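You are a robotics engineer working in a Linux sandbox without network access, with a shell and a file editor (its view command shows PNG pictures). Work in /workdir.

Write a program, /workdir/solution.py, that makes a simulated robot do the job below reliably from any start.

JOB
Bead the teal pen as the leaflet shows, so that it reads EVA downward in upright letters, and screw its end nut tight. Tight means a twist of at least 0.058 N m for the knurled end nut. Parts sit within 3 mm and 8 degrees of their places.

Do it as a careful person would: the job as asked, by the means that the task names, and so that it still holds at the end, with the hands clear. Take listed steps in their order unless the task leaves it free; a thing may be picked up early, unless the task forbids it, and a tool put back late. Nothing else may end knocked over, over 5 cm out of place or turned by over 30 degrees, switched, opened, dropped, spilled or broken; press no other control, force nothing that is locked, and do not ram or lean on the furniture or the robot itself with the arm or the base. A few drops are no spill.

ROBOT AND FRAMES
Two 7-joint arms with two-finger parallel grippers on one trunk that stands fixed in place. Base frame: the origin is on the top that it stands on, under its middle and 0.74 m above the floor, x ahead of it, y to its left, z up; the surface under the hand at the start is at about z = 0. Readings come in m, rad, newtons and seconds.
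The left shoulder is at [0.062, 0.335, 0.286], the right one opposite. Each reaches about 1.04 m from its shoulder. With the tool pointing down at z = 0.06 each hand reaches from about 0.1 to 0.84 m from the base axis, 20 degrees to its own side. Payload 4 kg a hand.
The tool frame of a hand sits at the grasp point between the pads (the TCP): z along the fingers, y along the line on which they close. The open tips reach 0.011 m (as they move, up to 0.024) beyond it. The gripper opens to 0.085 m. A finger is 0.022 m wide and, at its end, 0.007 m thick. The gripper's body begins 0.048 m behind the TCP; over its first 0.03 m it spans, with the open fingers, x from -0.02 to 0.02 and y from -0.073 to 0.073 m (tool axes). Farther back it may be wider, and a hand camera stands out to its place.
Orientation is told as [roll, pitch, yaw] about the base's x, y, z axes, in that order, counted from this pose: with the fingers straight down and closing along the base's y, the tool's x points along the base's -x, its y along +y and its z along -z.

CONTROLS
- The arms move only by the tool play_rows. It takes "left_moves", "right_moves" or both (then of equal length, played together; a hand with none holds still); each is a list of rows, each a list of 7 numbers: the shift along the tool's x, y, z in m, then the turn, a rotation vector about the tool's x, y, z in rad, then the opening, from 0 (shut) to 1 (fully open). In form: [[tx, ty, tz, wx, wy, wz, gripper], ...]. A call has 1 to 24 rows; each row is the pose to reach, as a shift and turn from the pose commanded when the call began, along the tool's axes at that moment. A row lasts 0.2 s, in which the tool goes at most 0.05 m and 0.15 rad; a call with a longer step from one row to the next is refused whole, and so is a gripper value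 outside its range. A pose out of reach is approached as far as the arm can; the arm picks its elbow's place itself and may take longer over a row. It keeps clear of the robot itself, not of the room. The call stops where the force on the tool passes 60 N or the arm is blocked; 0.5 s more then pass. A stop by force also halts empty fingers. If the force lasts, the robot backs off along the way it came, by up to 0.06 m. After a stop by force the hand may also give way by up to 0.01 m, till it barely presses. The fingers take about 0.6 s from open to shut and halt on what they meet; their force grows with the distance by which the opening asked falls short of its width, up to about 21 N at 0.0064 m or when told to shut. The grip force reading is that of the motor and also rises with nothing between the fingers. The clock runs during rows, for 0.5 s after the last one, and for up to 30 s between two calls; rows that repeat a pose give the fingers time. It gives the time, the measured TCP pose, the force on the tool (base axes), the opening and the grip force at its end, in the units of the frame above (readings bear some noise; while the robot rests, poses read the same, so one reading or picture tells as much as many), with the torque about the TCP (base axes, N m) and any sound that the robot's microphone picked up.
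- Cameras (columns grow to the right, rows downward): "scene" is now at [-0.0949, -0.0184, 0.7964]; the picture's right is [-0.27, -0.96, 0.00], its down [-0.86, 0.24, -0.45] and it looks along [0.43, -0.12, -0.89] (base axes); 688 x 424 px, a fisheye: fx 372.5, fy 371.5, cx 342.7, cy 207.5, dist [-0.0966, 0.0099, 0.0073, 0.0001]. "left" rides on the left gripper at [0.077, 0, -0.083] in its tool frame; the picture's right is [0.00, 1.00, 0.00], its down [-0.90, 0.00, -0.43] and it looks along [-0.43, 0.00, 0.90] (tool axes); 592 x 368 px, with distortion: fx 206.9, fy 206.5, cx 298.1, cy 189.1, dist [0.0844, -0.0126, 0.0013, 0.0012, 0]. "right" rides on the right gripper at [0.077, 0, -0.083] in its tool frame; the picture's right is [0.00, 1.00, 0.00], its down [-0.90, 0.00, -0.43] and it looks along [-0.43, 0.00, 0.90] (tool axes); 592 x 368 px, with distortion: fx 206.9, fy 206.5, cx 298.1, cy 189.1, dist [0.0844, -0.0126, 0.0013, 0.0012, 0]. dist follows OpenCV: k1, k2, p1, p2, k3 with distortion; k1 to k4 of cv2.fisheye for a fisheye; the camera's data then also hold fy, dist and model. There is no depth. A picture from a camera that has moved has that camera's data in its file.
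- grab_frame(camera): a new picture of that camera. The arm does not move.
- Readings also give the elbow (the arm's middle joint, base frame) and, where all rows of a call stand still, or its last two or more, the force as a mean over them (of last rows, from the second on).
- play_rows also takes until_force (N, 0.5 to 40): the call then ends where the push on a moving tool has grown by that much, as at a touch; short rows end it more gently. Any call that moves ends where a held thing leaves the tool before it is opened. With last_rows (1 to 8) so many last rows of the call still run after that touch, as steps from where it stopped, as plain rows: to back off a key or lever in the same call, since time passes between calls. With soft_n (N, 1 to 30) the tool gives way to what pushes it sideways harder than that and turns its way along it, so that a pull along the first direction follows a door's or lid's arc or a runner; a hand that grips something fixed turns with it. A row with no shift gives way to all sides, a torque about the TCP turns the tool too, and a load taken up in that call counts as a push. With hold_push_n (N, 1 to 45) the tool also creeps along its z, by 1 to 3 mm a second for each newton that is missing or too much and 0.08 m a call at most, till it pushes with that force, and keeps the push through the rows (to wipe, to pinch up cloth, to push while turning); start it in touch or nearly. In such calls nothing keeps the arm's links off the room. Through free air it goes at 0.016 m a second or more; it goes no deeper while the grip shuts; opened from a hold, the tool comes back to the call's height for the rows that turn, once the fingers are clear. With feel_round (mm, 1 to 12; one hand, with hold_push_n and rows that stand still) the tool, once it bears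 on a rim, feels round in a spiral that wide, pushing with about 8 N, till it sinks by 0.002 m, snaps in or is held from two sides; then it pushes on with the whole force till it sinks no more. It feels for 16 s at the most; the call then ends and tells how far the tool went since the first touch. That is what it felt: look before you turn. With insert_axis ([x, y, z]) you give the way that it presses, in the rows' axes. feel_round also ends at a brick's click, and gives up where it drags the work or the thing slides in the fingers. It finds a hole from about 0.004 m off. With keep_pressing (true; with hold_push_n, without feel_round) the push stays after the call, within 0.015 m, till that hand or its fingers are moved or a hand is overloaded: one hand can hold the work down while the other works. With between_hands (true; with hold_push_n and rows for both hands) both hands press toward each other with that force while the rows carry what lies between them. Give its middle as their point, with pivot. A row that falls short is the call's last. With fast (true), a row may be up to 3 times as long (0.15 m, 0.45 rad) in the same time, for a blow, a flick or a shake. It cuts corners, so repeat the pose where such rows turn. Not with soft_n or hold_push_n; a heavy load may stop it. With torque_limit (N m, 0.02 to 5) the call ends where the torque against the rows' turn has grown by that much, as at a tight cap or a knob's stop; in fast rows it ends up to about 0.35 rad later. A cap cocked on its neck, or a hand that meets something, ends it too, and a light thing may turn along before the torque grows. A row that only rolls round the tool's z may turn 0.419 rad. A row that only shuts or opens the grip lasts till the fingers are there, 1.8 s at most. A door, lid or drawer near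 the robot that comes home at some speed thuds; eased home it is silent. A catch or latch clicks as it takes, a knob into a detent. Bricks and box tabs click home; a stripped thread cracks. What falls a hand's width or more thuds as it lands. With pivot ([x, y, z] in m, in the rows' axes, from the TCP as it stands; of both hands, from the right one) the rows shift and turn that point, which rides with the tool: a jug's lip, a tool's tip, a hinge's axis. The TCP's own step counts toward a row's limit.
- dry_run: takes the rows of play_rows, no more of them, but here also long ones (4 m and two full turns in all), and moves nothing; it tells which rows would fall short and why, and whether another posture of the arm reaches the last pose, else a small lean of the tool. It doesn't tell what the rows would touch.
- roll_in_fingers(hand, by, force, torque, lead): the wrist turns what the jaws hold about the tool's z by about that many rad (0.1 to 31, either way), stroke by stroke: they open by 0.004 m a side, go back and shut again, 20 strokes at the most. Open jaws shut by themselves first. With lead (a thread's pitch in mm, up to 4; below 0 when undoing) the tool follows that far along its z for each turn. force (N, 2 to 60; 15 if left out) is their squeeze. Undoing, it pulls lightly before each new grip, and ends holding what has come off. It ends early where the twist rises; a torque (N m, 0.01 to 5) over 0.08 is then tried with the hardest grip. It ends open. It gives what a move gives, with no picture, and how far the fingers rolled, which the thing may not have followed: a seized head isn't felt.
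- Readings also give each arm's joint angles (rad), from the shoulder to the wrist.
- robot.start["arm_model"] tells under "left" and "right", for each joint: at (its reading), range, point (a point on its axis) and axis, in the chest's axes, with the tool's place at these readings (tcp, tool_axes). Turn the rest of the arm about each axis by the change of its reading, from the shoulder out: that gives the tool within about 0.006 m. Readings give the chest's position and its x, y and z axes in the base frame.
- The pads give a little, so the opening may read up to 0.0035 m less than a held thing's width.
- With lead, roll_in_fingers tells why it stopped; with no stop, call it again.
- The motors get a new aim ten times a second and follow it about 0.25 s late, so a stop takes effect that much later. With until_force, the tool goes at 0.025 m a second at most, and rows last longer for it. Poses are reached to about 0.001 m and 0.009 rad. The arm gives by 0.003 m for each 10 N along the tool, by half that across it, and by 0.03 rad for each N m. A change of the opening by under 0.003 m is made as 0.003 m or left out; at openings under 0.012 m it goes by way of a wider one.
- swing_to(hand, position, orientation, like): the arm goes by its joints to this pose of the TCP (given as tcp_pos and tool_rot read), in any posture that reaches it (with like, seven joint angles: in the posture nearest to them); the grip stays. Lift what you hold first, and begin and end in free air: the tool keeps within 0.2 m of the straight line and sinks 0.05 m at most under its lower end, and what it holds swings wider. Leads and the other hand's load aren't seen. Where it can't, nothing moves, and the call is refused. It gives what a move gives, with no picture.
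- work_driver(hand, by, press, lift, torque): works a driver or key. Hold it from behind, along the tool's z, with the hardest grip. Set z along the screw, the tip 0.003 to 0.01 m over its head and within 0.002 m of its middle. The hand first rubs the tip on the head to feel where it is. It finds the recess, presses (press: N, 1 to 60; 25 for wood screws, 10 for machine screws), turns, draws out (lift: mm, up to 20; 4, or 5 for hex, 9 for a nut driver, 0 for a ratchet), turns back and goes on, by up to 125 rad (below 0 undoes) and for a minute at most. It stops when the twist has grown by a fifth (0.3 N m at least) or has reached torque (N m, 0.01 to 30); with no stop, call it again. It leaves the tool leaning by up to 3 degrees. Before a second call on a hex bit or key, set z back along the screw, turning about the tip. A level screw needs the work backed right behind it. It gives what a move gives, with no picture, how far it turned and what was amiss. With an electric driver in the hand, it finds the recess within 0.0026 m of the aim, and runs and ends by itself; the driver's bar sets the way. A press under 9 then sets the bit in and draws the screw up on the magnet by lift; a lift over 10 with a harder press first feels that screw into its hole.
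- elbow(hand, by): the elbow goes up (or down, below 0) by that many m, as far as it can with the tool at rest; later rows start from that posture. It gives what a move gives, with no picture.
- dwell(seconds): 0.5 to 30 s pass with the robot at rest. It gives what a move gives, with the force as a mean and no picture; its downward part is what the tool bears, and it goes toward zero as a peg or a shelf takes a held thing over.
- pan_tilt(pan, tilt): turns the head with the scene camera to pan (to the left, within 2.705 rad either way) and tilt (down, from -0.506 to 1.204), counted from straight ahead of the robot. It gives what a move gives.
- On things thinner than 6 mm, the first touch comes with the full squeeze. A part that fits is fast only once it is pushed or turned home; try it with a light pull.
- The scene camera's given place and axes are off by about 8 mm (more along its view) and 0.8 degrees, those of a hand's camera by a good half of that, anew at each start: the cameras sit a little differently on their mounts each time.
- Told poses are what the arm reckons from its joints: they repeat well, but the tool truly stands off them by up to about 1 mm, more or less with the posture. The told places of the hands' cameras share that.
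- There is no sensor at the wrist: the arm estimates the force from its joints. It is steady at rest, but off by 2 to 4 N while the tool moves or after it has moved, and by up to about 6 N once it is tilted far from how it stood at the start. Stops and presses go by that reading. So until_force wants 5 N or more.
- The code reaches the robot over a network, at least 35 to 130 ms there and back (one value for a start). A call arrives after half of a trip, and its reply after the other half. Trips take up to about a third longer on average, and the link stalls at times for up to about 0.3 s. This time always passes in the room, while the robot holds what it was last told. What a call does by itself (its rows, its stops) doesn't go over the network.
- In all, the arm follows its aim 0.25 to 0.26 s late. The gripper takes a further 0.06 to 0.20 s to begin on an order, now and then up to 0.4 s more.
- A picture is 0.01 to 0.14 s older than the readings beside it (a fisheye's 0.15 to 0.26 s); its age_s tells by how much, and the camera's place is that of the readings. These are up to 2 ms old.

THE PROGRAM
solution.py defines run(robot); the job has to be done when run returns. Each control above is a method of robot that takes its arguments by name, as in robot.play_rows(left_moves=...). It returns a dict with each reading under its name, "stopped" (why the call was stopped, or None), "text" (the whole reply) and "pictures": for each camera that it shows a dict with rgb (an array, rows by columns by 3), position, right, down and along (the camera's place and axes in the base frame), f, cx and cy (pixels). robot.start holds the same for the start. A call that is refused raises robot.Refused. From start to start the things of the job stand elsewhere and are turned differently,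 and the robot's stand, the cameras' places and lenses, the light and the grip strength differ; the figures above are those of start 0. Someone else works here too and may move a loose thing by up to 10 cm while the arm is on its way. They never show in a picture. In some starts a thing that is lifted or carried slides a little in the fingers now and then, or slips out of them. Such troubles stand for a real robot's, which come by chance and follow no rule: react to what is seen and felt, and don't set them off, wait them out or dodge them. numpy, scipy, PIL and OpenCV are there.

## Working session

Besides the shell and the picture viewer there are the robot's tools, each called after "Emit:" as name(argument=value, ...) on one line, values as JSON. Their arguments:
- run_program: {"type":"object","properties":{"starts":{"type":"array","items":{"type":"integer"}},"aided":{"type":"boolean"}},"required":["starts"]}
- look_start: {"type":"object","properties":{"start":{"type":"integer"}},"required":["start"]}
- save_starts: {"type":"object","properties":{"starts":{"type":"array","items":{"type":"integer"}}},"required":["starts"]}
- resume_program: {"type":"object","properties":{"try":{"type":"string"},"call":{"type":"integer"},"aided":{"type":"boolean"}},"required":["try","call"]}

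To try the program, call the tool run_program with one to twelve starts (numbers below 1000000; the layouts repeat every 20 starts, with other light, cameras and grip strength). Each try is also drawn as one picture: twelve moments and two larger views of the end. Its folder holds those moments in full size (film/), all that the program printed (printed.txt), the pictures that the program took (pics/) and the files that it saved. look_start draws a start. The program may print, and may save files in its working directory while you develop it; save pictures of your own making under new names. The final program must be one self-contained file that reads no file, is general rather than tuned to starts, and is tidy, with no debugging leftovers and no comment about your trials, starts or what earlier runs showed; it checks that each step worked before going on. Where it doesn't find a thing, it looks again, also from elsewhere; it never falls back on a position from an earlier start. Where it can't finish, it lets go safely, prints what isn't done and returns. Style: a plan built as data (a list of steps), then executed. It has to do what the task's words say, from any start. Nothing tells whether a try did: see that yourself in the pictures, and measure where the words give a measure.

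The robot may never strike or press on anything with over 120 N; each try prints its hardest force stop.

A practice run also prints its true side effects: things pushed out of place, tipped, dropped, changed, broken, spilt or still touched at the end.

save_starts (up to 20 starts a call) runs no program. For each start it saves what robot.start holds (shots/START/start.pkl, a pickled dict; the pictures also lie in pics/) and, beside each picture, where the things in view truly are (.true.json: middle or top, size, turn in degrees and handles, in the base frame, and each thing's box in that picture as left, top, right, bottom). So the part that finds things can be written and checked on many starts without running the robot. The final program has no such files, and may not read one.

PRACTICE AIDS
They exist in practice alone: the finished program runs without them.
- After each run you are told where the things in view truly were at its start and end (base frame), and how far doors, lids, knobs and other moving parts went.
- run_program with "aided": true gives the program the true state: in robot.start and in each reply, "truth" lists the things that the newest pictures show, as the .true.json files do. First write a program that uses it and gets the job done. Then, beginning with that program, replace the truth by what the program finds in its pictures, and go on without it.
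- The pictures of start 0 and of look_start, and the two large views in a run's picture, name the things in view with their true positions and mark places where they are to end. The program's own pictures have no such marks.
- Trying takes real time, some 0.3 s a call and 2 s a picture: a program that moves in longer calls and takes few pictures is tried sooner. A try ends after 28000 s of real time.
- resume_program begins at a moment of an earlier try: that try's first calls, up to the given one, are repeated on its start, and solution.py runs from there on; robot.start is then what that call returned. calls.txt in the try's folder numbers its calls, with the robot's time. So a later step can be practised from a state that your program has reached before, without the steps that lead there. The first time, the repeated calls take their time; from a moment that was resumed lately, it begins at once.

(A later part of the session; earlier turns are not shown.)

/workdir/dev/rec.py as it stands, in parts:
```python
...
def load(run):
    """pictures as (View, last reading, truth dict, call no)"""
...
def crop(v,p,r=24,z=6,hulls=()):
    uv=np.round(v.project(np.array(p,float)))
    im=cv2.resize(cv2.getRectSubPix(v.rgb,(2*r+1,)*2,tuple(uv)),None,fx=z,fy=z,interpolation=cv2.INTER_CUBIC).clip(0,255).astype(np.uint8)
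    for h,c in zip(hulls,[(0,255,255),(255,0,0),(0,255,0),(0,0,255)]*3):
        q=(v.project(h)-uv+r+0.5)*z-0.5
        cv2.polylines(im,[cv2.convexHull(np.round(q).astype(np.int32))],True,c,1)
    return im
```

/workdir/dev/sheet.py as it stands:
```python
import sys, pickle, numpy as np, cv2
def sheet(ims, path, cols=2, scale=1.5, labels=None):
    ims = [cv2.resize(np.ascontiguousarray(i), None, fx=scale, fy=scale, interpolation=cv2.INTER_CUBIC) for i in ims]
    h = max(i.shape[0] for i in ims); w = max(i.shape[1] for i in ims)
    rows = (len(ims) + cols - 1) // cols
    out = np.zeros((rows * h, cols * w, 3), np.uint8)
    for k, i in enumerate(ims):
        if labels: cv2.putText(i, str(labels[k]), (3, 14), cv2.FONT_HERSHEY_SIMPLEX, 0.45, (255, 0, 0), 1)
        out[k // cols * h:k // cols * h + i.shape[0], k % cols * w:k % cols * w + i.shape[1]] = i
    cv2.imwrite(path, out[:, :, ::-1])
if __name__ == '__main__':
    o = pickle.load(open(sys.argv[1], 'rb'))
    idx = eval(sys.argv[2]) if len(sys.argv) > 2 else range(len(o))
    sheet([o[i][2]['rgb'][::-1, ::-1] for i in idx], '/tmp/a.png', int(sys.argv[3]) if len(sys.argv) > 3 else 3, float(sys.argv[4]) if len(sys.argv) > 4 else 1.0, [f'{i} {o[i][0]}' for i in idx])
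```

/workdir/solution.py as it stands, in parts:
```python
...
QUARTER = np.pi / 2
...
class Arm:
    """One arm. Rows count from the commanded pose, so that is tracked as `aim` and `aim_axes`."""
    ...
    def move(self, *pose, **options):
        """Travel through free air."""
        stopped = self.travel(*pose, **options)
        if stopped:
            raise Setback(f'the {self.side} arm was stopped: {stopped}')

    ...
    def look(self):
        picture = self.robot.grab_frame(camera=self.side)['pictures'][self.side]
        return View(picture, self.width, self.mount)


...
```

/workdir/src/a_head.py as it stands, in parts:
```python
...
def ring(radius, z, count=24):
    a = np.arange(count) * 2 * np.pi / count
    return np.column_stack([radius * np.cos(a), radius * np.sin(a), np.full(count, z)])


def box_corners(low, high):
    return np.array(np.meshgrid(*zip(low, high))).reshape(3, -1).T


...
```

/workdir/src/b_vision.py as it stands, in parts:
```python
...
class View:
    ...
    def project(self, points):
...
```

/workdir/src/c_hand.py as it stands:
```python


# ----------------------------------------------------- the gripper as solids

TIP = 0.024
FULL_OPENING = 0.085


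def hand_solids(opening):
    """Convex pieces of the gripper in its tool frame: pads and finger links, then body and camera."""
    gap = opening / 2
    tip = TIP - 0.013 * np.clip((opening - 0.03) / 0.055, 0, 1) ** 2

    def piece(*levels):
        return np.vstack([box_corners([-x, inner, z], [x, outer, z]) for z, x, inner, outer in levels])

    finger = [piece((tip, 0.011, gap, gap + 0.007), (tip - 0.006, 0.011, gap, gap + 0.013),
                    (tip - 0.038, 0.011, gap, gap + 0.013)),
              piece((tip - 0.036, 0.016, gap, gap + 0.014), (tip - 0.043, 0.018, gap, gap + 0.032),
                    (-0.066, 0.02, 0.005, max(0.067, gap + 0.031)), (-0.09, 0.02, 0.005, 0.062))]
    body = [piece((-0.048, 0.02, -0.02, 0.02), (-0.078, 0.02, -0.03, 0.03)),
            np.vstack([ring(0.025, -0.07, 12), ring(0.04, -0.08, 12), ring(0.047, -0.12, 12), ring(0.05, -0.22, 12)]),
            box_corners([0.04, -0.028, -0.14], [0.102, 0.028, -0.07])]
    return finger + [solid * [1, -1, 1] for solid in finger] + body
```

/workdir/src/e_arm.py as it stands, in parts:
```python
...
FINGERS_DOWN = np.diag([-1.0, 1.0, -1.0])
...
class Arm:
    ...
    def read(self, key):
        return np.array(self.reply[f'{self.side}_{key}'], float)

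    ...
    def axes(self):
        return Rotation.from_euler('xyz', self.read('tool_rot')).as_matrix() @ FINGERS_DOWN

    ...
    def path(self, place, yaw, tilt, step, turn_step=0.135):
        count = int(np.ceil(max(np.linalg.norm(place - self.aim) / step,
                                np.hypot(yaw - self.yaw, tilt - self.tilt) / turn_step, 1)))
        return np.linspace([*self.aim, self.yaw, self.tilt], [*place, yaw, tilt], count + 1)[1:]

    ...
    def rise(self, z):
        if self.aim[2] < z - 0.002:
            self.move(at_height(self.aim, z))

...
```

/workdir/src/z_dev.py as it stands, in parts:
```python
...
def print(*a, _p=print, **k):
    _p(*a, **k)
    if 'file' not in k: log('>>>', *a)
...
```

```bash
cd /workdir; cat > /tmp/a.py <<'E'
exec(open('/workdir/dev/rec.py').read())
start,rec=pickle.load(open('/workdir/runs/014_start58/rec.pkl','rb'))
print(start['right_tcp_pos'],start['right_joint angles'],start['left_tcp_pos'],start['left_joint angles'])
for k,kw,r in rec[:7]:
    if k=='play_rows': print(list(kw), r['right_tcp_pos'], r['right_tool_rot'], r['right_joint angles'], r['right_elbow'])
print([l for l in rec[5][2]['text'].split('\n') if 'reach' in l])
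for j in start['arm_model']['right']['joints'] if isinstance(start['arm_model']['right'],dict) and 'joints' in start['arm_model']['right'] else []: print(j)
print(start['arm_model']['right'].keys() if isinstance(start['arm_model']['right'],dict) else type(start['arm_model']['right']))
import glob
for f in sorted(glob.glob('/workdir/shots/*/start.pkl'),key=lambda s:int(s.split('/')[-2])):
    s=pickle.load(open(f,'rb'))
    print(f.split('/')[-2], np.array(s['right_tcp_pos']), np.array(s['right_joint angles']), np.array(s['right_elbow']), '|', np.array(s['left_tcp_pos']), np.array(s['left_joint angles']))
E
python3 /tmp/a.py
```

```text
[0.459, -0.4847, 0.3071] [0.208, 0.353, 0.826, 1.529, -0.26, 1.375, -2.505] [0.4571, -0.0475, 0.4003] [0.812, 0.618, 0.148, 0.693, -0.089, 1.836, 2.428]
['left_moves'] [0.459, -0.4846, 0.3071] [0.0, 0.0, -0.002] [0.208, 0.351, 0.826, 1.529, -0.26, 1.375, -2.505] [0.2081, -0.307, 0.6792]
['right_moves'] [0.3599, -0.0204, 0.2797] [0.0, 0.0, -0.002] [1.642, 0.888, 1.785, 1.592, -0.874, 1.723, -3.061] [0.0491, 0.001, 0.546]
['right_moves'] [0.3886, -0.0136, 0.2299] [0.001, 0.0, -0.01] [1.56, 0.96, 1.691, 1.616, -0.955, 1.642, -3.035] [0.076, 0.0179, 0.522]
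['right_moves'] [0.3818, -0.0675, 0.2299] [0.003, -0.002, -0.433] [1.422, 1.285, 2.143, 1.751, -1.145, 2.051, -3.056] [0.135, 0.0679, 0.3991]
['right_moves'] [0.3819, -0.0675, 0.2299] [0.003, 0.0, -0.433] [1.421, 1.285, 2.143, 1.749, -1.145, 2.051, -3.056] [0.135, 0.068, 0.3999]
['right hand out of reach, approached as far as the arm can: row 4 (row 4: joint 6, 7 at its end (1 is at the shoulder); short by 0.012 m and 0.105 rad)']
dict_keys(['at', 'range', 'point', 'axis', 'slides', 'tcp', 'tool_axes'])
0 [ 0.41 -0.2   0.34] [-0.47  0.32 -1.11  1.54  0.28  1.46  2.49] [ 0.17 -0.4   0.69] | [0.45 0.08 0.36] [ 0.32  0.4  -0.39  1.23  0.15  1.54  2.46]
1 [ 0.42 -0.19  0.38] [-0.33  0.29 -0.96  1.41  0.24  1.56  2.53] [ 0.17 -0.38  0.69] | [0.33 0.17 0.38] [ 0.48  0.   -0.04  1.62  0.    1.52  2.63]
2 [ 0.36 -0.12  0.39] [ 0.23  0.14 -0.46  1.46  0.06  1.56  2.46] [ 0.12 -0.32  0.7 ] | [0.48 0.25 0.33] [-0.39  0.41 -0.88  1.42  0.31  1.46  2.66]
3 [ 0.44 -0.13  0.3 ] [ 0.02  0.39 -0.69  1.48  0.25  1.36  2.42] [ 0.22 -0.33  0.68] | [0.38 0.27 0.38] [ 2.23 -0.68  1.13  1.63  0.63  1.79  2.1 ]
4 [ 0.41 -0.21  0.38] [-0.57  0.35 -1.29  1.46  0.34  1.57  2.45] [ 0.17 -0.41  0.68] | [0.42 0.2  0.31] [-0.12  0.24 -0.61  1.63  0.14  1.32  2.63]
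5 [ 0.41 -0.21  0.38] [-0.51  0.3  -1.15  1.45  0.27  1.57  2.52] [ 0.16 -0.4   0.69] | [0.36 0.1  0.41] [ 0.55  0.17 -0.13  1.36  0.02  1.62  2.47]
6 [ 0.51 -0.35  0.31] [ 0.67  0.52  1.18  1.45 -0.48  1.49 -2.64] [ 0.23 -0.2   0.65] | [0.45 0.08 0.31] [ 0.33  0.41 -0.38  1.37  0.15  1.39  2.44]
7 [ 0.35 -0.3   0.38] [ 1.91 -0.54  1.1   1.69  0.48  1.7   2.34] [ 0.14 -0.52  0.65] | [0.46 0.05 0.39] [ 0.42  0.44 -0.33  1.05  0.14  1.67  2.44]
8 [0.37 0.04 0.31] [ 0.9   0.42  0.07  1.3  -0.03  1.42  2.31] [ 0.17 -0.2   0.67] | [0.37 0.45 0.36] [ 0.06  0.05  0.45  1.66 -0.02  1.44 -2.75]
9 [ 0.42 -0.18  0.33] [-0.33  0.32 -0.97  1.54  0.27  1.42  2.48] [ 0.18 -0.38  0.69] | [0.37 0.09 0.38] [ 0.35  0.2  -0.41  1.41  0.08  1.55  2.4 ]
10 [ 0.36 -0.12  0.41] [ 0.43  0.13 -0.22  1.4   0.03  1.61  2.49] [ 0.11 -0.31  0.7 ] | [0.42 0.18 0.32] [-0.01  0.24 -0.5   1.58  0.12  1.35  2.64]
11 [ 0.42 -0.19  0.34] [-0.38  0.33 -1.03  1.53  0.28  1.45  2.48] [ 0.18 -0.39  0.69] | [0.43 0.15 0.35] [-0.    0.3  -0.62  1.41  0.17  1.49  2.53]
12 [ 0.36 -0.11  0.36] [ 0.35  0.16 -0.34  1.53  0.05  1.45  2.45] [ 0.12 -0.31  0.7 ] | [0.4  0.23 0.37] [-0.74  0.47 -1.58  1.53  0.47  1.61  2.32]
13 [ 0.42 -0.18  0.35] [-0.29  0.31 -0.93  1.47  0.25  1.49  2.5 ] [ 0.18 -0.37  0.69] | [0.35 0.15 0.39] [ 0.19  0.07 -0.41  1.51  0.03  1.57  2.55]
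14 [ 0.32 -0.19  0.39] [ 0.52 -0.05  0.04  1.62  0.    1.56  2.67] [ 0.05 -0.35  0.71] | [0.36 0.12 0.38] [ 0.25  0.13 -0.42  1.48  0.06  1.54  2.47]
15 [ 0.37 -0.04  0.39] [ 0.69  0.27 -0.08  1.28  0.02  1.59  2.39] [ 0.15 -0.26  0.69] | [0.44 0.32 0.32] [ 2.17 -0.47  1.7   1.65  0.47  1.45  2.62]
16 [ 0.42 -0.19  0.39] [-0.27  0.25 -0.84  1.39  0.18  1.58  2.59] [ 0.15 -0.36  0.69] | [0.42 0.18 0.37] [-0.38  0.35 -1.09  1.44  0.31  1.54  2.45]
17 [ 0.38 -0.02  0.33] [ 0.78  0.31  0.01  1.4  -0.    1.43  2.37] [ 0.16 -0.24  0.69] | [0.45 0.31 0.34] [-0.66  0.32 -0.97  1.53  0.26  1.43  2.81]
18 [ 0.4  -0.49  0.3 ] [ 0.12  0.2   0.69  1.7  -0.13  1.29 -2.55] [ 0.15 -0.33  0.7 ] | [ 0.54 -0.01  0.31] [ 0.49  0.74 -0.33  0.79  0.22  1.64  2.42]
19 [ 0.4  -0.22  0.36] [-0.65  0.34 -1.31  1.54  0.33  1.51  2.48] [ 0.16 -0.42  0.69] | [0.43 0.16 0.35] [-0.06  0.3  -0.68  1.44  0.18  1.47  2.53]
```

```bash
cd /workdir; sed -n 1,200p runs/014_start42/log.txt | cut -c1-170 | tail -42
```

```text
c69 p18 t102 stock pi0 wh0 gr0 bl0 pu0 en1 6
c69 p18 t102 grasp pink V cube [-1.17 0.00 0.00 0.03 1.00] [0.3075 -0.0198 0.02]
c72 p19 t107 close 2.636 misfit 1.193 moved [-0.82 0.17] 0.01146
c75 p20 t110 close 2.644 misfit 7.683 moved [-0.0585 -0.2102] 0.03839
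c75 p20 t110 at [-1.23 -0.82 -0.38]
c76 p20 t112 shut 0.0161 [-0.4 0 -0.6]
c81 p22 t117 block 1.81 [-0.1058 -0.3725]
c81 p22 t117 rod 1.866 [-0.80 -0.00]
c81 p22 t117 held 3.654 [0.00 0.80 -0.48] 0.0161
c84 p23 t120 held 3.69 [0 0.122 -0.2742] 0.0161
c84 p23 t120 hover [0.4988 -0.6057 -0.5022]
c87 p24 t122 held 3.679 [0 0.1193 -0.2619] 0.0161
c87 p24 t122 hover [0.2528 0.1391 -0.1726]
c88 p24 t124 sunk 10.67 False [-2.40 0.40 -0.60]
c89 p24 t127 seat -0.2726 False [0.10 0.50 2.40]
c93 p25 t130 on pen 2.186 [0.07 1.19] -1.065 [0.2519 -0.0737 0.5194] 0.01576
c95 p26 t131 block 1.833 [0.4385 -0.1059]
c95 p26 t131 stock wh0 gr0 bl0 pu0 en0 5
c95 p26 t131 grasp white E cube [-0.02 0.00 0.00 0.03 1.00] [0.4482 -0.1267 0.02]
c98 p27 t135 close 2.709 misfit 0.6424 moved [-1.10 0.68] 4.427
c101 p28 t138 close 2.614 misfit 6.471 moved [0.0416 0.0487] 1.291
c101 p28 t138 at [-0.3977 -0.3689 -0.5402]
c102 p28 t140 shut 0.0161 [-0.90 -0.10 0.40]
c104 p28 t143    ! ['heard: thud', 'stopped in row 5 (right hand): the held thing left the tool; the commanded pose is now the measured one']
c104 p28 t143 >>> thread the E: the right arm was stopped: the held thing left the tool
c108 p29 t147 block 1.824 [0.5551 0.1173]
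c108 p29 t147 stock wh0 gr0 bl0 pu0 en0 5
c108 p29 t147 grasp white E cube [-4.74 0.00 0.00 0.03 1.00] [0.3838 0.0219 0.02]
c112 p30 t157 close 2.958 misfit 0.2006 moved [-1.36 1.07] 0.3939
c114 p30 t160 >>> thread the E: the fingers met something on the way to the white E cube
c119 p31 t171 block 1.829 [1.21 -0.07]
c119 p31 t171 stock wh0 gr0 bl0 pu0 en1 5
c119 p31 t171 grasp white E cube [-4.74 0.00 0.00 0.03 1.00] [0.384 0.0218 0.02]
c123 p32 t182 close 2.745 misfit 0.3928 moved [-1.60 0.85] 0.5229
c125 p32 t185 >>> thread the E: the fingers met something on the way to the white E cube
c130 p33 t196 block 1.831 [0.112 0.0601]
c130 p33 t196 stock wh0 gr0 bl0 pu0 en1 5
c130 p33 t196 grasp white E cube [-4.81 0.00 0.00 0.03 1.00] [0.3845 0.0218 0.02]
c134 p34 t207 close 2.771 misfit 0.2475 moved [-2.04 1.06] 2.529
c136 p34 t210 >>> thread the E: the fingers met something on the way to the white E cube
c138 p34 t213 >>> Not done: thread the E, thread the focal bead, start the end nut, run the nut down, tighten the nut, take the hands clear
c138 p34 t213 real 375.8
```

```bash
cd /workdir; cat > /tmp/a.py <<'E'
exec(open('/workdir/dev/rec.py').read())
P,rec=load('014_start42')
start,_=pickle.load(open('/workdir/runs/014_start42/rec.pkl','rb'))
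print(start['arm_model']['right']['range'])
for i in list(range(101,116))+[122,123,124,133,134,135]:
    k,kw,r=rec[i]
    if k=='play_rows': print(i+1,len(kw['right_moves']),kw.get('until_force'), np.array(r['right_tcp_pos'])*1000, r['right_tool_rot'], r['right_force'], r['right_joint angles'], r['right_grip_width'],(r['stopped'] or '')[:70])
for p in (28,29,30,32,34):
    t=P[p][2].get('white'); print(p,t and {k:t[k] for k in t if k not in('box','name')})
v=P[30][0]
sheet([P[30][0].rgb.astype(np.uint8),crop(v,P[30][2]['white'].get('middle') or P[30][2]['white'].get('top'),40,4)],'/tmp/s.png',2,1)
E
python3 /tmp/a.py
```

```text
bash:  2952 Segmentation fault         python3 /tmp/a.py
```

```bash
cd /workdir; sed -i '/^v=P/,$d' /tmp/a.py; python3 -u /tmp/a.py; cat dev/sheet.py
```

```text
[[-3.05433, 3.05433], [-2.19911, 2.19911], [-3.05433, 3.05433], [0.03491, 2.53073], [-3.05433, 3.05433], [-2.04204, 2.04204], [-3.05433, 3.05433]]
102 4 None [ 447.1 -126.4   38. ] [-0.002, 0.0, -0.098] [-0.9, -0.1, 0.4] [0.103, 0.78, -0.576, 1.864, 0.644, 0.693, 1.983] 0.0161 
103 5 None [ 447.6 -126.3  225.5] [-0.002, 0.0, -0.1] [-1.0, 0.3, -1.3] [-0.051, 0.506, -0.803, 1.635, 0.391, 1.169, 2.197] 0.0161 
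104 5 None [366.2  21.1 214.6] [0.0, 0.003, 0.007] [-0.5, 0.4, 0.1] [0.353, 0.586, -0.801, 1.557, 0.44, 1.19, 1.911] 0.0 stopped in row 5 (right hand): the held thing left the tool; the comma
105 4 None [366.1  21.1 214.6] [0.0, 0.003, 0.007] [-0.4, 0.2, 0.5] [0.353, 0.586, -0.803, 1.557, 0.44, 1.19, 1.911] 0.0347 
106 1 None [366.1  20.9 225. ] [0.0, 0.002, 0.007] [-0.3, -0.3, -0.9] [0.349, 0.574, -0.808, 1.538, 0.431, 1.216, 1.92] 0.0347 
107 2 None [386.2  80.  269.4] [-0.002, 0.005, 0.007] [0.0, -0.4, -0.4] [0.496, 0.665, -0.782, 1.22, 0.45, 1.435, 1.922] 0.0347 
109 18 None [384.7  51.6 247.6] [0.002, -0.002, -2.367] [-0.7, -0.4, -1.7] [0.73, 0.517, -0.22, 1.377, 0.115, 1.262, -0.183] 0.0347 
110 18 None [383.7  21.9 224.9] [0.0, -0.002, 1.545] [-1.7, -0.2, -0.1] [1.037, 0.475, 0.326, 1.527, -0.162, 1.164, -2.278] 0.0347 
111 6 None [383.9  21.7  73.5] [0.002, -0.002, 1.545] [0.9, -1.4, 0.7] [0.998, 0.686, 0.271, 1.723, -0.25, 0.766, -2.201] 0.0347 
113 2 None [382.9  23.4  58.9] [0.002, -0.002, 1.538] [-1.0, -0.3, 0.1] [0.998, 0.712, 0.265, 1.73, -0.262, 0.733, -2.204] 0.0347 
114 6 7 [383.6  24.1  47.6] [0.002, -0.007, 1.536] [-0.7, -0.2, 0.5] [0.99, 0.733, 0.257, 1.737, -0.274, 0.703, -2.19] 0.0347 stopped in row 6 (right hand): the force on the tool changed by as muc
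115 4 None [382.5  23.   48. ] [0.001, -0.003, 1.538] [-1.0, 0.5, 0.2] [0.993, 0.731, 0.26, 1.74, -0.272, 0.705, -2.194] 0.0347 
116 5 None [381.8  24.1 225.4] [-0.009, -0.002, 1.536] [-0.6, 0.4, -1.1] [1.063, 0.473, 0.349, 1.531, -0.168, 1.159, -2.288] 0.0347 
124 2 None [382.5  22.9  58.7] [0.0, 0.0, 1.532] [-0.3, 0.7, 0.4] [1.005, 0.714, 0.276, 1.731, -0.269, 0.735, -2.203] 0.0347 
125 6 7 [382.7  22.6  47.8] [0.002, -0.006, 1.532] [-0.4, -0.3, 1.0] [0.997, 0.731, 0.265, 1.742, -0.281, 0.703, -2.19] 0.0347 stopped in row 6 (right hand): the force on the tool changed by as muc
135 2 None [382.5  22.9  58.5] [-0.005, 0.003, 1.52] [-1.5, -0.3, -0.8] [1.014, 0.714, 0.281, 1.733, -0.265, 0.731, -2.222] 0.0347 
136 6 7 [382.7  23.8  47.9] [-0.002, -0.005, 1.519] [-1.3, -1.5, -0.2] [1.002, 0.731, 0.269, 1.742, -0.281, 0.702, -2.206] 0.0347 stopped in row 6 (right hand): the force on the tool changed by as muc
28 {'centre': [0.446, -0.127, 0.02], 'size': [0.016, 0.016, 0.016], 'yaw': -96.0, 'tilt': 0, 'foot_top_z': [0.012, 0.028]}
29 {'centre': [0.382, 0.022, 0.02], 'size': [0.016, 0.016, 0.016], 'yaw': -91.0, 'tilt': 0, 'foot_top_z': [0.012, 0.028]}
30 {'centre': [0.382, 0.022, 0.02], 'size': [0.016, 0.016, 0.016], 'yaw': -91.0, 'tilt': 0, 'foot_top_z': [0.012, 0.028]}
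32 {'centre': [0.382, 0.022, 0.02], 'size': [0.016, 0.016, 0.016], 'yaw': -91.0, 'tilt': 0, 'foot_top_z': [0.012, 0.028]}
34 {'centre': [0.382, 0.022, 0.02], 'size': [0.016, 0.016, 0.016], 'yaw': -91.0, 'tilt': 0, 'foot_top_z': [0.012, 0.028]}
import sys, pickle, numpy as np, cv2
def sheet(ims, path, cols=2, scale=1.5, labels=None):
    ims = [cv2.resize(np.ascontiguousarray(i), None, fx=scale, fy=scale, interpolation=cv2.INTER_CUBIC) for i in ims]
    h = max(i.shape[0] for i in ims); w = max(i.shape[1] for i in ims)
    rows = (len(ims) + cols - 1) // cols
    out = np.zeros((rows * h, cols * w, 3), np.uint8)
    for k, i in enumerate(ims):
        if labels: cv2.putText(i, str(labels[k]), (3, 14), cv2.FONT_HERSHEY_SIMPLEX, 0.45, (255, 0, 0), 1)
        out[k // cols * h:k // cols * h + i.shape[0], k % cols * w:k % cols * w + i.shape[1]] = i
    cv2.imwrite(path, out[:, :, ::-1])
if __name__ == '__main__':
    o = pickle.load(open(sys.argv[1], 'rb'))
    idx = eval(sys.argv[2]) if len(sys.argv) > 2 else range(len(o))
    sheet([o[i][2]['rgb'][::-1, ::-1] for i in idx], '/tmp/a.png', int(sys.argv[3]) if len(sys.argv) > 3 else 3, float(sys.argv[4]) if len(sys.argv) > 4 else 1.0, [f'{i} {o[i][0]}' for i in idx])
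```

```bash
cd /workdir; ls runs/014_start42 runs/014_start42/film; cat > /tmp/a.py <<'E'
import cv2,glob,numpy as np
f=sorted(glob.glob('/workdir/runs/014_start42/film/*.png'))
print(cv2.imread(f[0]).shape)
E
python3 /tmp/a.py; grep -n "^ *11[0-9]\|^ *12[3-6]\|^ *13[4-7]" runs/014_start42/calls.txt | cut -c1-100
```

```text
runs/014_start42:
calls.txt
film
film.png
log.txt
pics
printed.txt
rec.pkl
solution.py

runs/014_start42/film:
00_0s.png
01_19s.png
02_34s.png
03_54s.png
04_72s.png
05_82s.png
06_101s.png
07_113s.png
08_134s.png
09_160s.png
10_182s.png
11_213s.png
(400, 640, 3)
110:110 155.7 s play_rows
111:111 157.4 s play_rows
112:112 157.5 s grab_frame
113:113 158.5 s play_rows
114:114 160.2 s play_rows
115:115 161.6 s play_rows
116:116 163.1 s play_rows
117:117 167.3 s play_rows
118:118 171.4 s play_rows
119:119 171.5 s grab_frame
123:123 182.3 s grab_frame
124:124 183.3 s play_rows
125:125 185.1 s play_rows
126:126 186.5 s play_rows
134:134 207.2 s grab_frame
135:135 208.2 s play_rows
136:136 209.9 s play_rows
137:137 211.3 s play_rows
```

```bash
cd /workdir; cat > dev/exp.py <<'E'
import sys,glob
# usage: python3 dev/exp.py snippet.py  -> solution.py = src (without run) + snippet + dev wrapper
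text=''.join(open(f).read() for f in sorted(glob.glob('/workdir/src/[a-y]*.py')))
text+='\n\n'+open(sys.argv[1]).read()+open('/workdir/src/z_dev.py').read()
open('/workdir/solution.py','w').write(text); compile(text,'s','exec')
E
cat > /tmp/e1.py <<'E'
def run(robot):
    L=Arm(robot,'left')
    robot.pan_tilt(pan=0.05,tilt=0.95)
    robot.grab_frame(camera='scene')
    L.move([0.37,0.33,0.2],QUARTER,np.radians(83)); L.look()
    L.move([0.2,0.25,0.2],QUARTER+0.8,np.radians(83)); L.look()
    L.move([0.3,0.33,0.25],QUARTER,np.radians(83))
    L.move([0.5,0.28,0.25],QUARTER-0.6,np.radians(83)); L.look()
E
python3 dev/exp.py /tmp/e1.py
```

```text
(no output)
```

Emit:
resume_program(try="014_start42", call=114, aided=true)

```text
start 42: the program ran to its end; ended at 166 s after 5 calls; force stops 0; side effects: pen bead v is still touched; picture: runs/015_start42/film.png
truly, at the start (base frame, m): yellow letter cube middle [0.412, 0.056, 0.02], turned 175.0 degrees; pink letter cube middle [0.321, 0.081, 0.02], turned 123.0 degrees; white letter cube middle [0.446, -0.127, 0.02], turned -96.0 degrees; purple focal bead middle [0.291, 0.213, 0.021], turned 58.0 degrees; green letter cube middle [0.405, 0.21, 0.02], turned -82.0 degrees; blue letter cube middle [0.415, -0.13, 0.02], turned -104.0 degrees; teal pen middle [0.365, 0.08, 0.094], turned -90.0 degrees; leaflet middle [0.633, 0.098, 0.133], turned -90.0 degrees; grey project board middle [0.365, 0.08, 0.027], turned -90.0 degrees
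truly, at the end (base frame, m): yellow letter cube middle [0.364, 0.079, 0.108], turned -180.0 degrees; pink letter cube middle [0.364, 0.079, 0.124], turned -180.0 degrees; white letter cube middle [0.382, 0.022, 0.02], turned -91.0 degrees; purple focal bead middle [0.291, 0.213, 0.021], turned 58.0 degrees; knurled end nut middle [0.23, -0.038, 0.02], turned -41.0 degrees; teal pen middle [0.364, 0.079, 0.094], turned -90.0 degrees; grey project board middle [0.365, 0.08, 0.027], turned -90.0 degrees; green letter cube middle [0.405, 0.21, 0.02], turned -82.0 degrees; leaflet middle [0.633, 0.098, 0.133], turned -90.0 degrees
Traceback (most recent call last):
  File "solution.py", line 1102, in run
    try: _run(_Robot(robot))
         ~~~~^^^^^^^^^^^^^^^
  File "solution.py", line 1065, in run
    L.move([0.2,0.25,0.2],QUARTER+0.8,np.radians(83)); L.look()
    ~~~~~~^^^^^^^^^^^^^^^^^^^^^^^^^^^^^^^^^^^^^^^^^^^
  File "solution.py", line 538, in move
    stopped = self.travel(*pose, **options)
  File "solution.py", line 533, in travel
    raise Setback(f'the {self.side} arm fell short of a pose')
<run_path>.Setback: the left arm fell short of a pose
```

```bash
cd /workdir; ls runs/015_start42/pics; cat > /tmp/a.py <<'E'
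import cv2,glob,numpy as np,sys
sys.path.insert(0,'/workdir/dev'); from sheet import sheet
f=sorted(glob.glob('/workdir/runs/015_start42/pics/*.png'))
ims=[cv2.imread(x)[:,:,::-1] for x in f[-2:]]
ims[1]=ims[1][::-1,::-1]
sheet(ims,'/tmp/s.png',1,1.6)
E
python3 /tmp/a.py
```

```text
141_scene.json
141_scene.png
143_left.json
143_left.png
```

View /tmp/s.png

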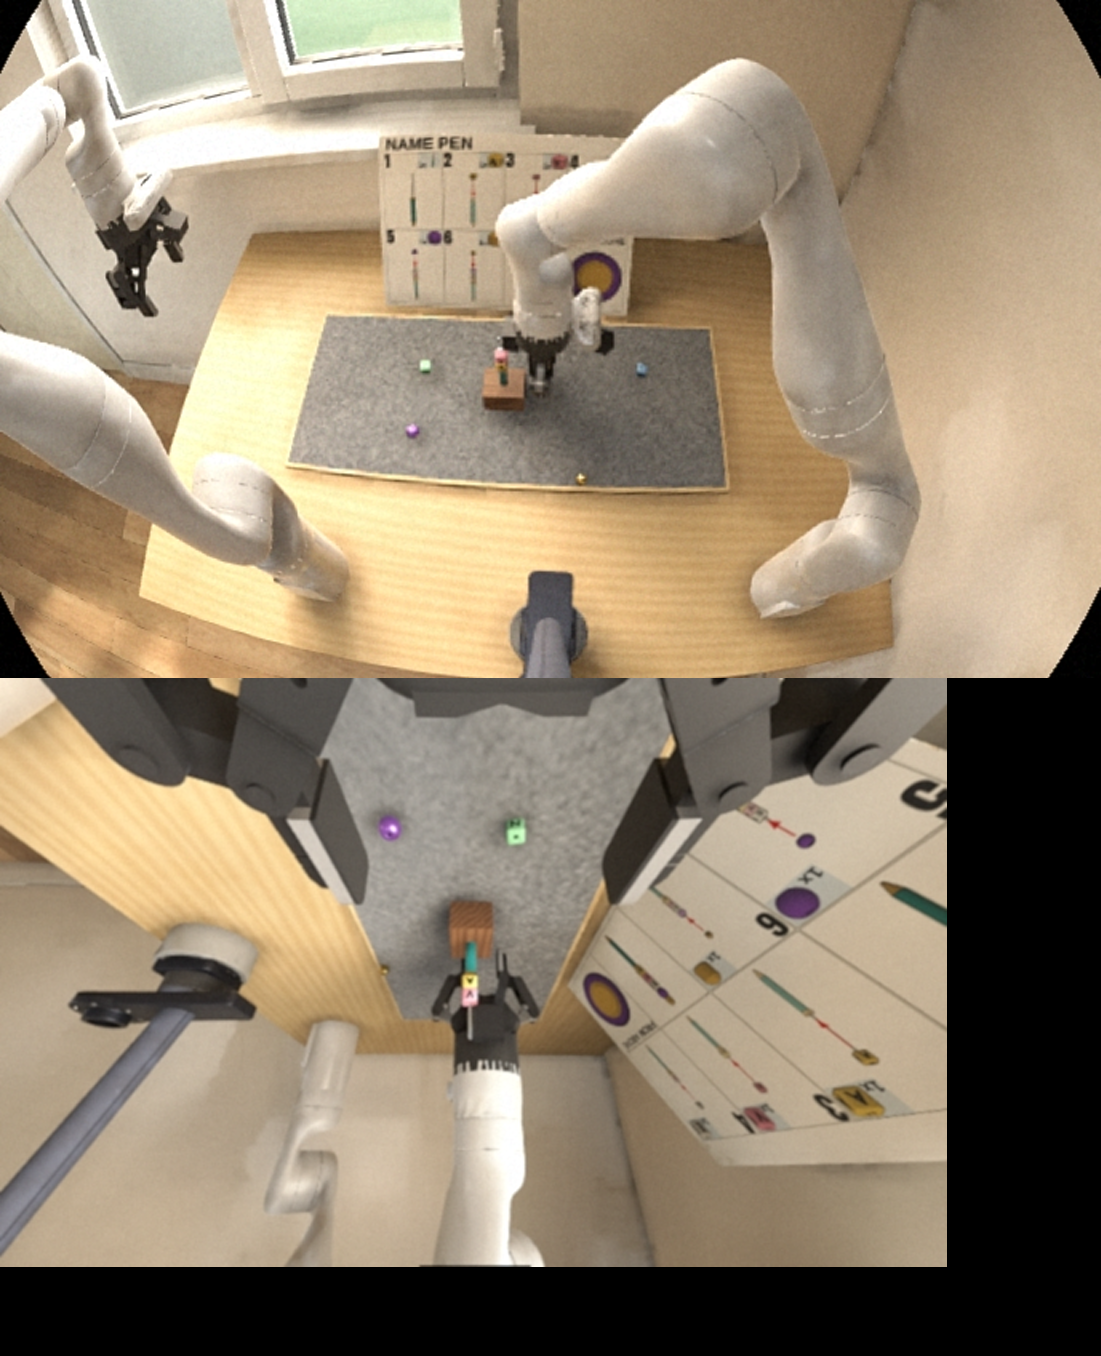

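```bash
cd /workdir; cat > /tmp/e1.py <<'E'
def run(robot):
    L=Arm(robot,'left'); R=Arm(robot,'right')
    R.opening=0.035
    R.rise(0.24)
    R.move([0.36,-0.02,0.26])
    L.move([0.36,0.25,0.33],QUARTER,np.radians(83))
    L.move([0.36,0.14,0.30],QUARTER,np.radians(100))
    R.yaw=-4.74
    for yaw in (-QUARTER*2,-QUARTER,0):
        R.move([0.36,-0.02,0.26],yaw,0); L.look()
E
python3 dev/exp.py /tmp/e1.py; cat > /tmp/a.py <<'E'
import cv2
im=cv2.imread('/workdir/runs/015_start42/pics/141_scene.png')
cv2.imwrite('/tmp/s.png',np.hstack([cv2.resize(im[150:270,280:400],None,fx=6,fy=6,interpolation=cv2.INTER_CUBIC),cv2.resize(im[90:210,20:140],None,fx=6,fy=6,interpolation=cv2.INTER_CUBIC)]))
E
sed -i '1i import numpy as np' /tmp/a.py; python3 /tmp/a.py
```

```text
(no output)
```

View /tmp/s.png

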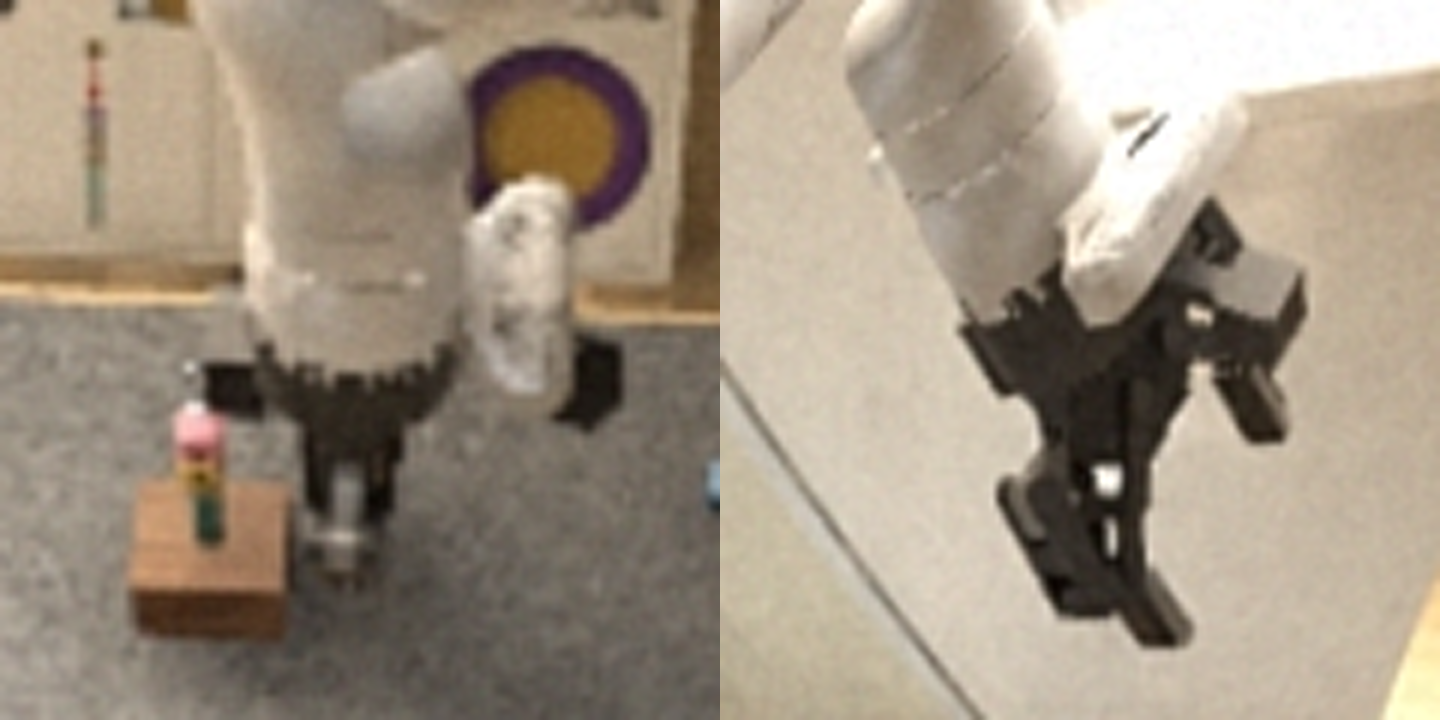

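Emit:
resume_program(try="014_start42", call=114, aided=true)

```text
start 42: the program ran to its end; ended at 176 s after 10 calls; force stops 0; side effects: none; picture: runs/016_start42/film.png
truly, at the start (base frame, m): yellow letter cube middle [0.412, 0.056, 0.02], turned 175.0 degrees; pink letter cube middle [0.321, 0.081, 0.02], turned 123.0 degrees; white letter cube middle [0.446, -0.127, 0.02], turned -96.0 degrees; purple focal bead middle [0.291, 0.213, 0.021], turned 58.0 degrees; green letter cube middle [0.405, 0.21, 0.02], turned -82.0 degrees; blue letter cube middle [0.415, -0.13, 0.02], turned -104.0 degrees; teal pen middle [0.365, 0.08, 0.094], turned -90.0 degrees; leaflet middle [0.633, 0.098, 0.133], turned -90.0 degrees; grey project board middle [0.365, 0.08, 0.027], turned -90.0 degrees
truly, at the end (base frame, m): yellow letter cube middle [0.364, 0.081, 0.108], turned -180.0 degrees; pink letter cube middle [0.364, 0.081, 0.124], turned -180.0 degrees; white letter cube middle [0.382, 0.022, 0.02], turned -91.0 degrees; purple focal bead middle [0.291, 0.213, 0.021], turned 58.0 degrees; knurled end nut middle [0.23, -0.038, 0.02], turned -41.0 degrees; teal pen middle [0.364, 0.081, 0.094], turned -90.0 degrees; blue letter cube middle [0.415, -0.13, 0.02], turned -104.0 degrees; grey project board middle [0.365, 0.08, 0.027], turned -90.0 degrees; green letter cube middle [0.405, 0.21, 0.02], turned -82.0 degrees; leaflet middle [0.633, 0.098, 0.133], turned -90.0 degrees
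```

```bash
cd /workdir; cat > /tmp/a.py <<'E'
exec(open('/workdir/dev/rec.py').read())
P,rec=load('016_start42')
ims=[]
for v,last,T,c in P:
    place=np.array(last['right_tcp_pos']); axes=Rotation.from_euler('xyz',last['right_tool_rot']).as_matrix()@FINGERS_DOWN
    sol=hand_solids(last['right_grip_width'])
    im=crop(v,place-0.09*axes[:,2],110,3,[place+s@axes.T for s in sol[4:]])
    # grid in the plane facing the camera
    uv0=np.round(v.project(place-0.09*axes[:,2]))
    side=axes[:,0] if abs(axes[0,0])>0.5 else axes[:,1]
    for a in np.arange(-0.1,0.101,0.02):
        for z in np.arange(-0.2,0.01,0.02):
            q=(v.project(place+a*side+z*axes[:,2])-uv0+110.5)*3
            cv2.circle(im,tuple(np.round(q).astype(int)),1 if abs(a)>1e-6 and abs(z+0.1)>1e-6 else 2,(255,0,255),-1)
    print(v.place, side@axes)
    ims.append(im)
sheet(ims,'/tmp/s.png',3,1)
E
python3 /tmp/a.py
```

```text
[0.36 0.23 0.36] [ 1.  0. -0.]
[0.36 0.23 0.36] [0. 1. 0.]
[0.36 0.23 0.36] [1. 0. 0.]
```

View /tmp/s.png

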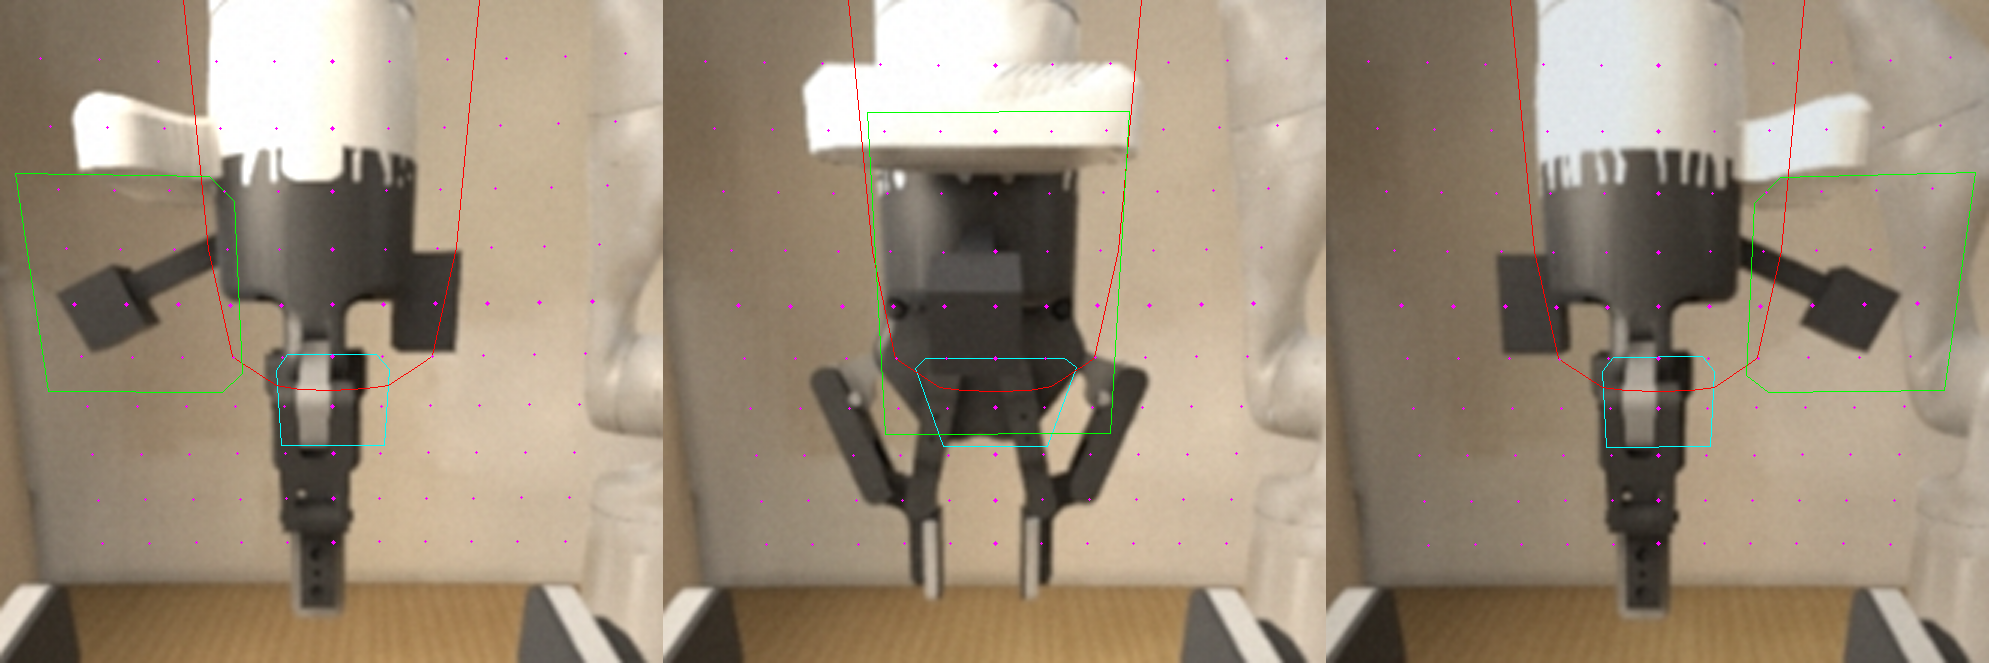

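```bash
cd /workdir; python3 - <<'E'
import re
s=open('src/c_hand.py').read()
old=s[s.index("            np.vstack([ring(0.025"):s.index("    return finger")]
new="""            np.vstack([ring(0.022, -0.065, 12), ring(0.04, -0.095, 12), ring(0.042, -0.25, 12)]),
            box_corners([-0.058, -0.018, -0.122], [-0.02, 0.018, -0.08]),
            box_corners([0.065, -0.016, -0.14], [0.102, 0.016, -0.078]),
            box_corners([0.02, -0.048, -0.18], [0.078, 0.048, -0.138]),
            box_corners([0.02, -0.016, -0.14], [0.07, 0.016, -0.09])]
"""
s=s.replace(old,new).replace("then body and camera","then body, plug and cameras")
open('src/c_hand.py','w').write(s)
E
cat > /tmp/a.py <<'E'
exec(open('/workdir/dev/rec.py').read())
for run in ('014_start53','014_start59'):
    P,rec=load(run)
    prev=None
    for i,(v,last,T,c) in enumerate(P):
        s=[(k,T[k]['yaw'],T[k].get('tilt'),T[k]['centre'][2]) for k in ('yellow','pink','white','teal') if k in T and (k=='teal' or 0.09<T[k]['centre'][2]<0.15)]
        if s!=prev: print(i,c,s)
        prev=s
E
python3 /tmp/a.py | cut -c1-150
```

```text
0 3 [('teal', -90.0, 0, 0.094)]
11 35 [('yellow', 180.0, 0, 0.108), ('teal', -90.0, 0, 0.094)]
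21 75 [('yellow', 180.0, 1, 0.108), ('pink', -1.0, 1, 0.124), ('teal', -90.0, 1, 0.094)]
29 101 [('yellow', 179.0, 1, 0.108), ('pink', -1.0, 1, 0.124), ('white', 179.0, 1, 0.14), ('teal', -90.0, 1, 0.094)]
36 124 [('yellow', 179.0, 2, 0.108), ('pink', -1.0, 2, 0.124), ('white', 180.0, 2, 0.14), ('teal', -90.0, 2, 0.094)]
40 139 [('yellow', 175.0, 0, 0.108), ('pink', 1.0, 0, 0.124), ('white', -179.0, 0, 0.14), ('teal', -90.0, 0, 0.094)]
47 159 [('yellow', 173.0, 0, 0.108), ('pink', -1.0, 0, 0.124), ('white', 179.0, 0, 0.14), ('teal', -91.0, 0, 0.094)]
48 164 [('yellow', 173.0, 0, 0.109), ('pink', -1.0, 0, 0.125), ('white', 179.0, 0, 0.141), ('teal', -91.0, 0, 0.094)]
53 187 [('yellow', 173.0, 2, 0.108), ('pink', -1.0, 2, 0.124), ('white', 179.0, 2, 0.14), ('teal', -91.0, 2, 0.094)]
0 3 [('teal', -90.0, 0, 0.094)]
11 35 [('yellow', -91.0, 1, 0.108), ('teal', -90.0, 1, 0.094)]
18 58 [('yellow', -91.0, 1, 0.108), ('pink', -92.0, 1, 0.124), ('teal', -90.0, 1, 0.094)]
25 81 [('yellow', -91.0, 1, 0.108), ('pink', -92.0, 1, 0.124), ('white', -2.0, 1, 0.14), ('teal', -90.0, 1, 0.094)]
37 122 [('yellow', -91.0, 1, 0.108), ('pink', -92.0, 1, 0.124), ('white', -1.0, 1, 0.14), ('teal', -90.0, 1, 0.094)]
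43 147 [('yellow', -91.0, 2, 0.108), ('pink', -92.0, 2, 0.124), ('white', -2.0, 2, 0.14), ('teal', -90.0, 2, 0.094)]
```

```bash
cd /workdir; cat > /tmp/a.py <<'E'
import cv2,glob,numpy as np,sys,pickle
sys.path.insert(0,'/workdir/dev'); from sheet import sheet
ims=[];lab=[]
for i in range(20):
    s=pickle.load(open(f'/workdir/shots/{i}/start.pkl','rb'))
    ims.append(s['pictures']['scene']['rgb']); lab.append(f"{i} pan {s['head pan, tilt'][0]:.2f}" if 'head pan, tilt' in s else i)
sheet(ims,'/tmp/s.png',4,0.7,lab)
E
python3 /tmp/a.py; grep -h " left \[" runs/01[34]*/log.txt | cut -c1-150
```

```text
c136 p39 t194 left [-0.72 1.83 -1.11 2.17 -0.98 0.09 3.03] [0.3611 0.6061 0.183]
c137 p39 t197 left [0.0004 0.0019 0.0783] [0.80 0.60 -0.90] [0 0 -0.3]
c138 p39 t199 left [0.001 0.0018 0.0786] [4.30 1.00 -0.10] [0.01 -0.06 -0.42] 0.0116
c119 p36 t161 left [-0.86 1.40 -0.63 2.11 -0.83 0.78 2.94] [0.3259 0.6469 0.3609]
c120 p36 t164 left [-0.0003 0.0018 0.0782] [-6.60 2.00 1.00] [0.27 -0.14 0.68]
c121 p36 t166 left [-0.0004 0.0018 0.0782] [-7.20 1.90 1.20] [0.26 -0.14 0.66] 0.0117
```

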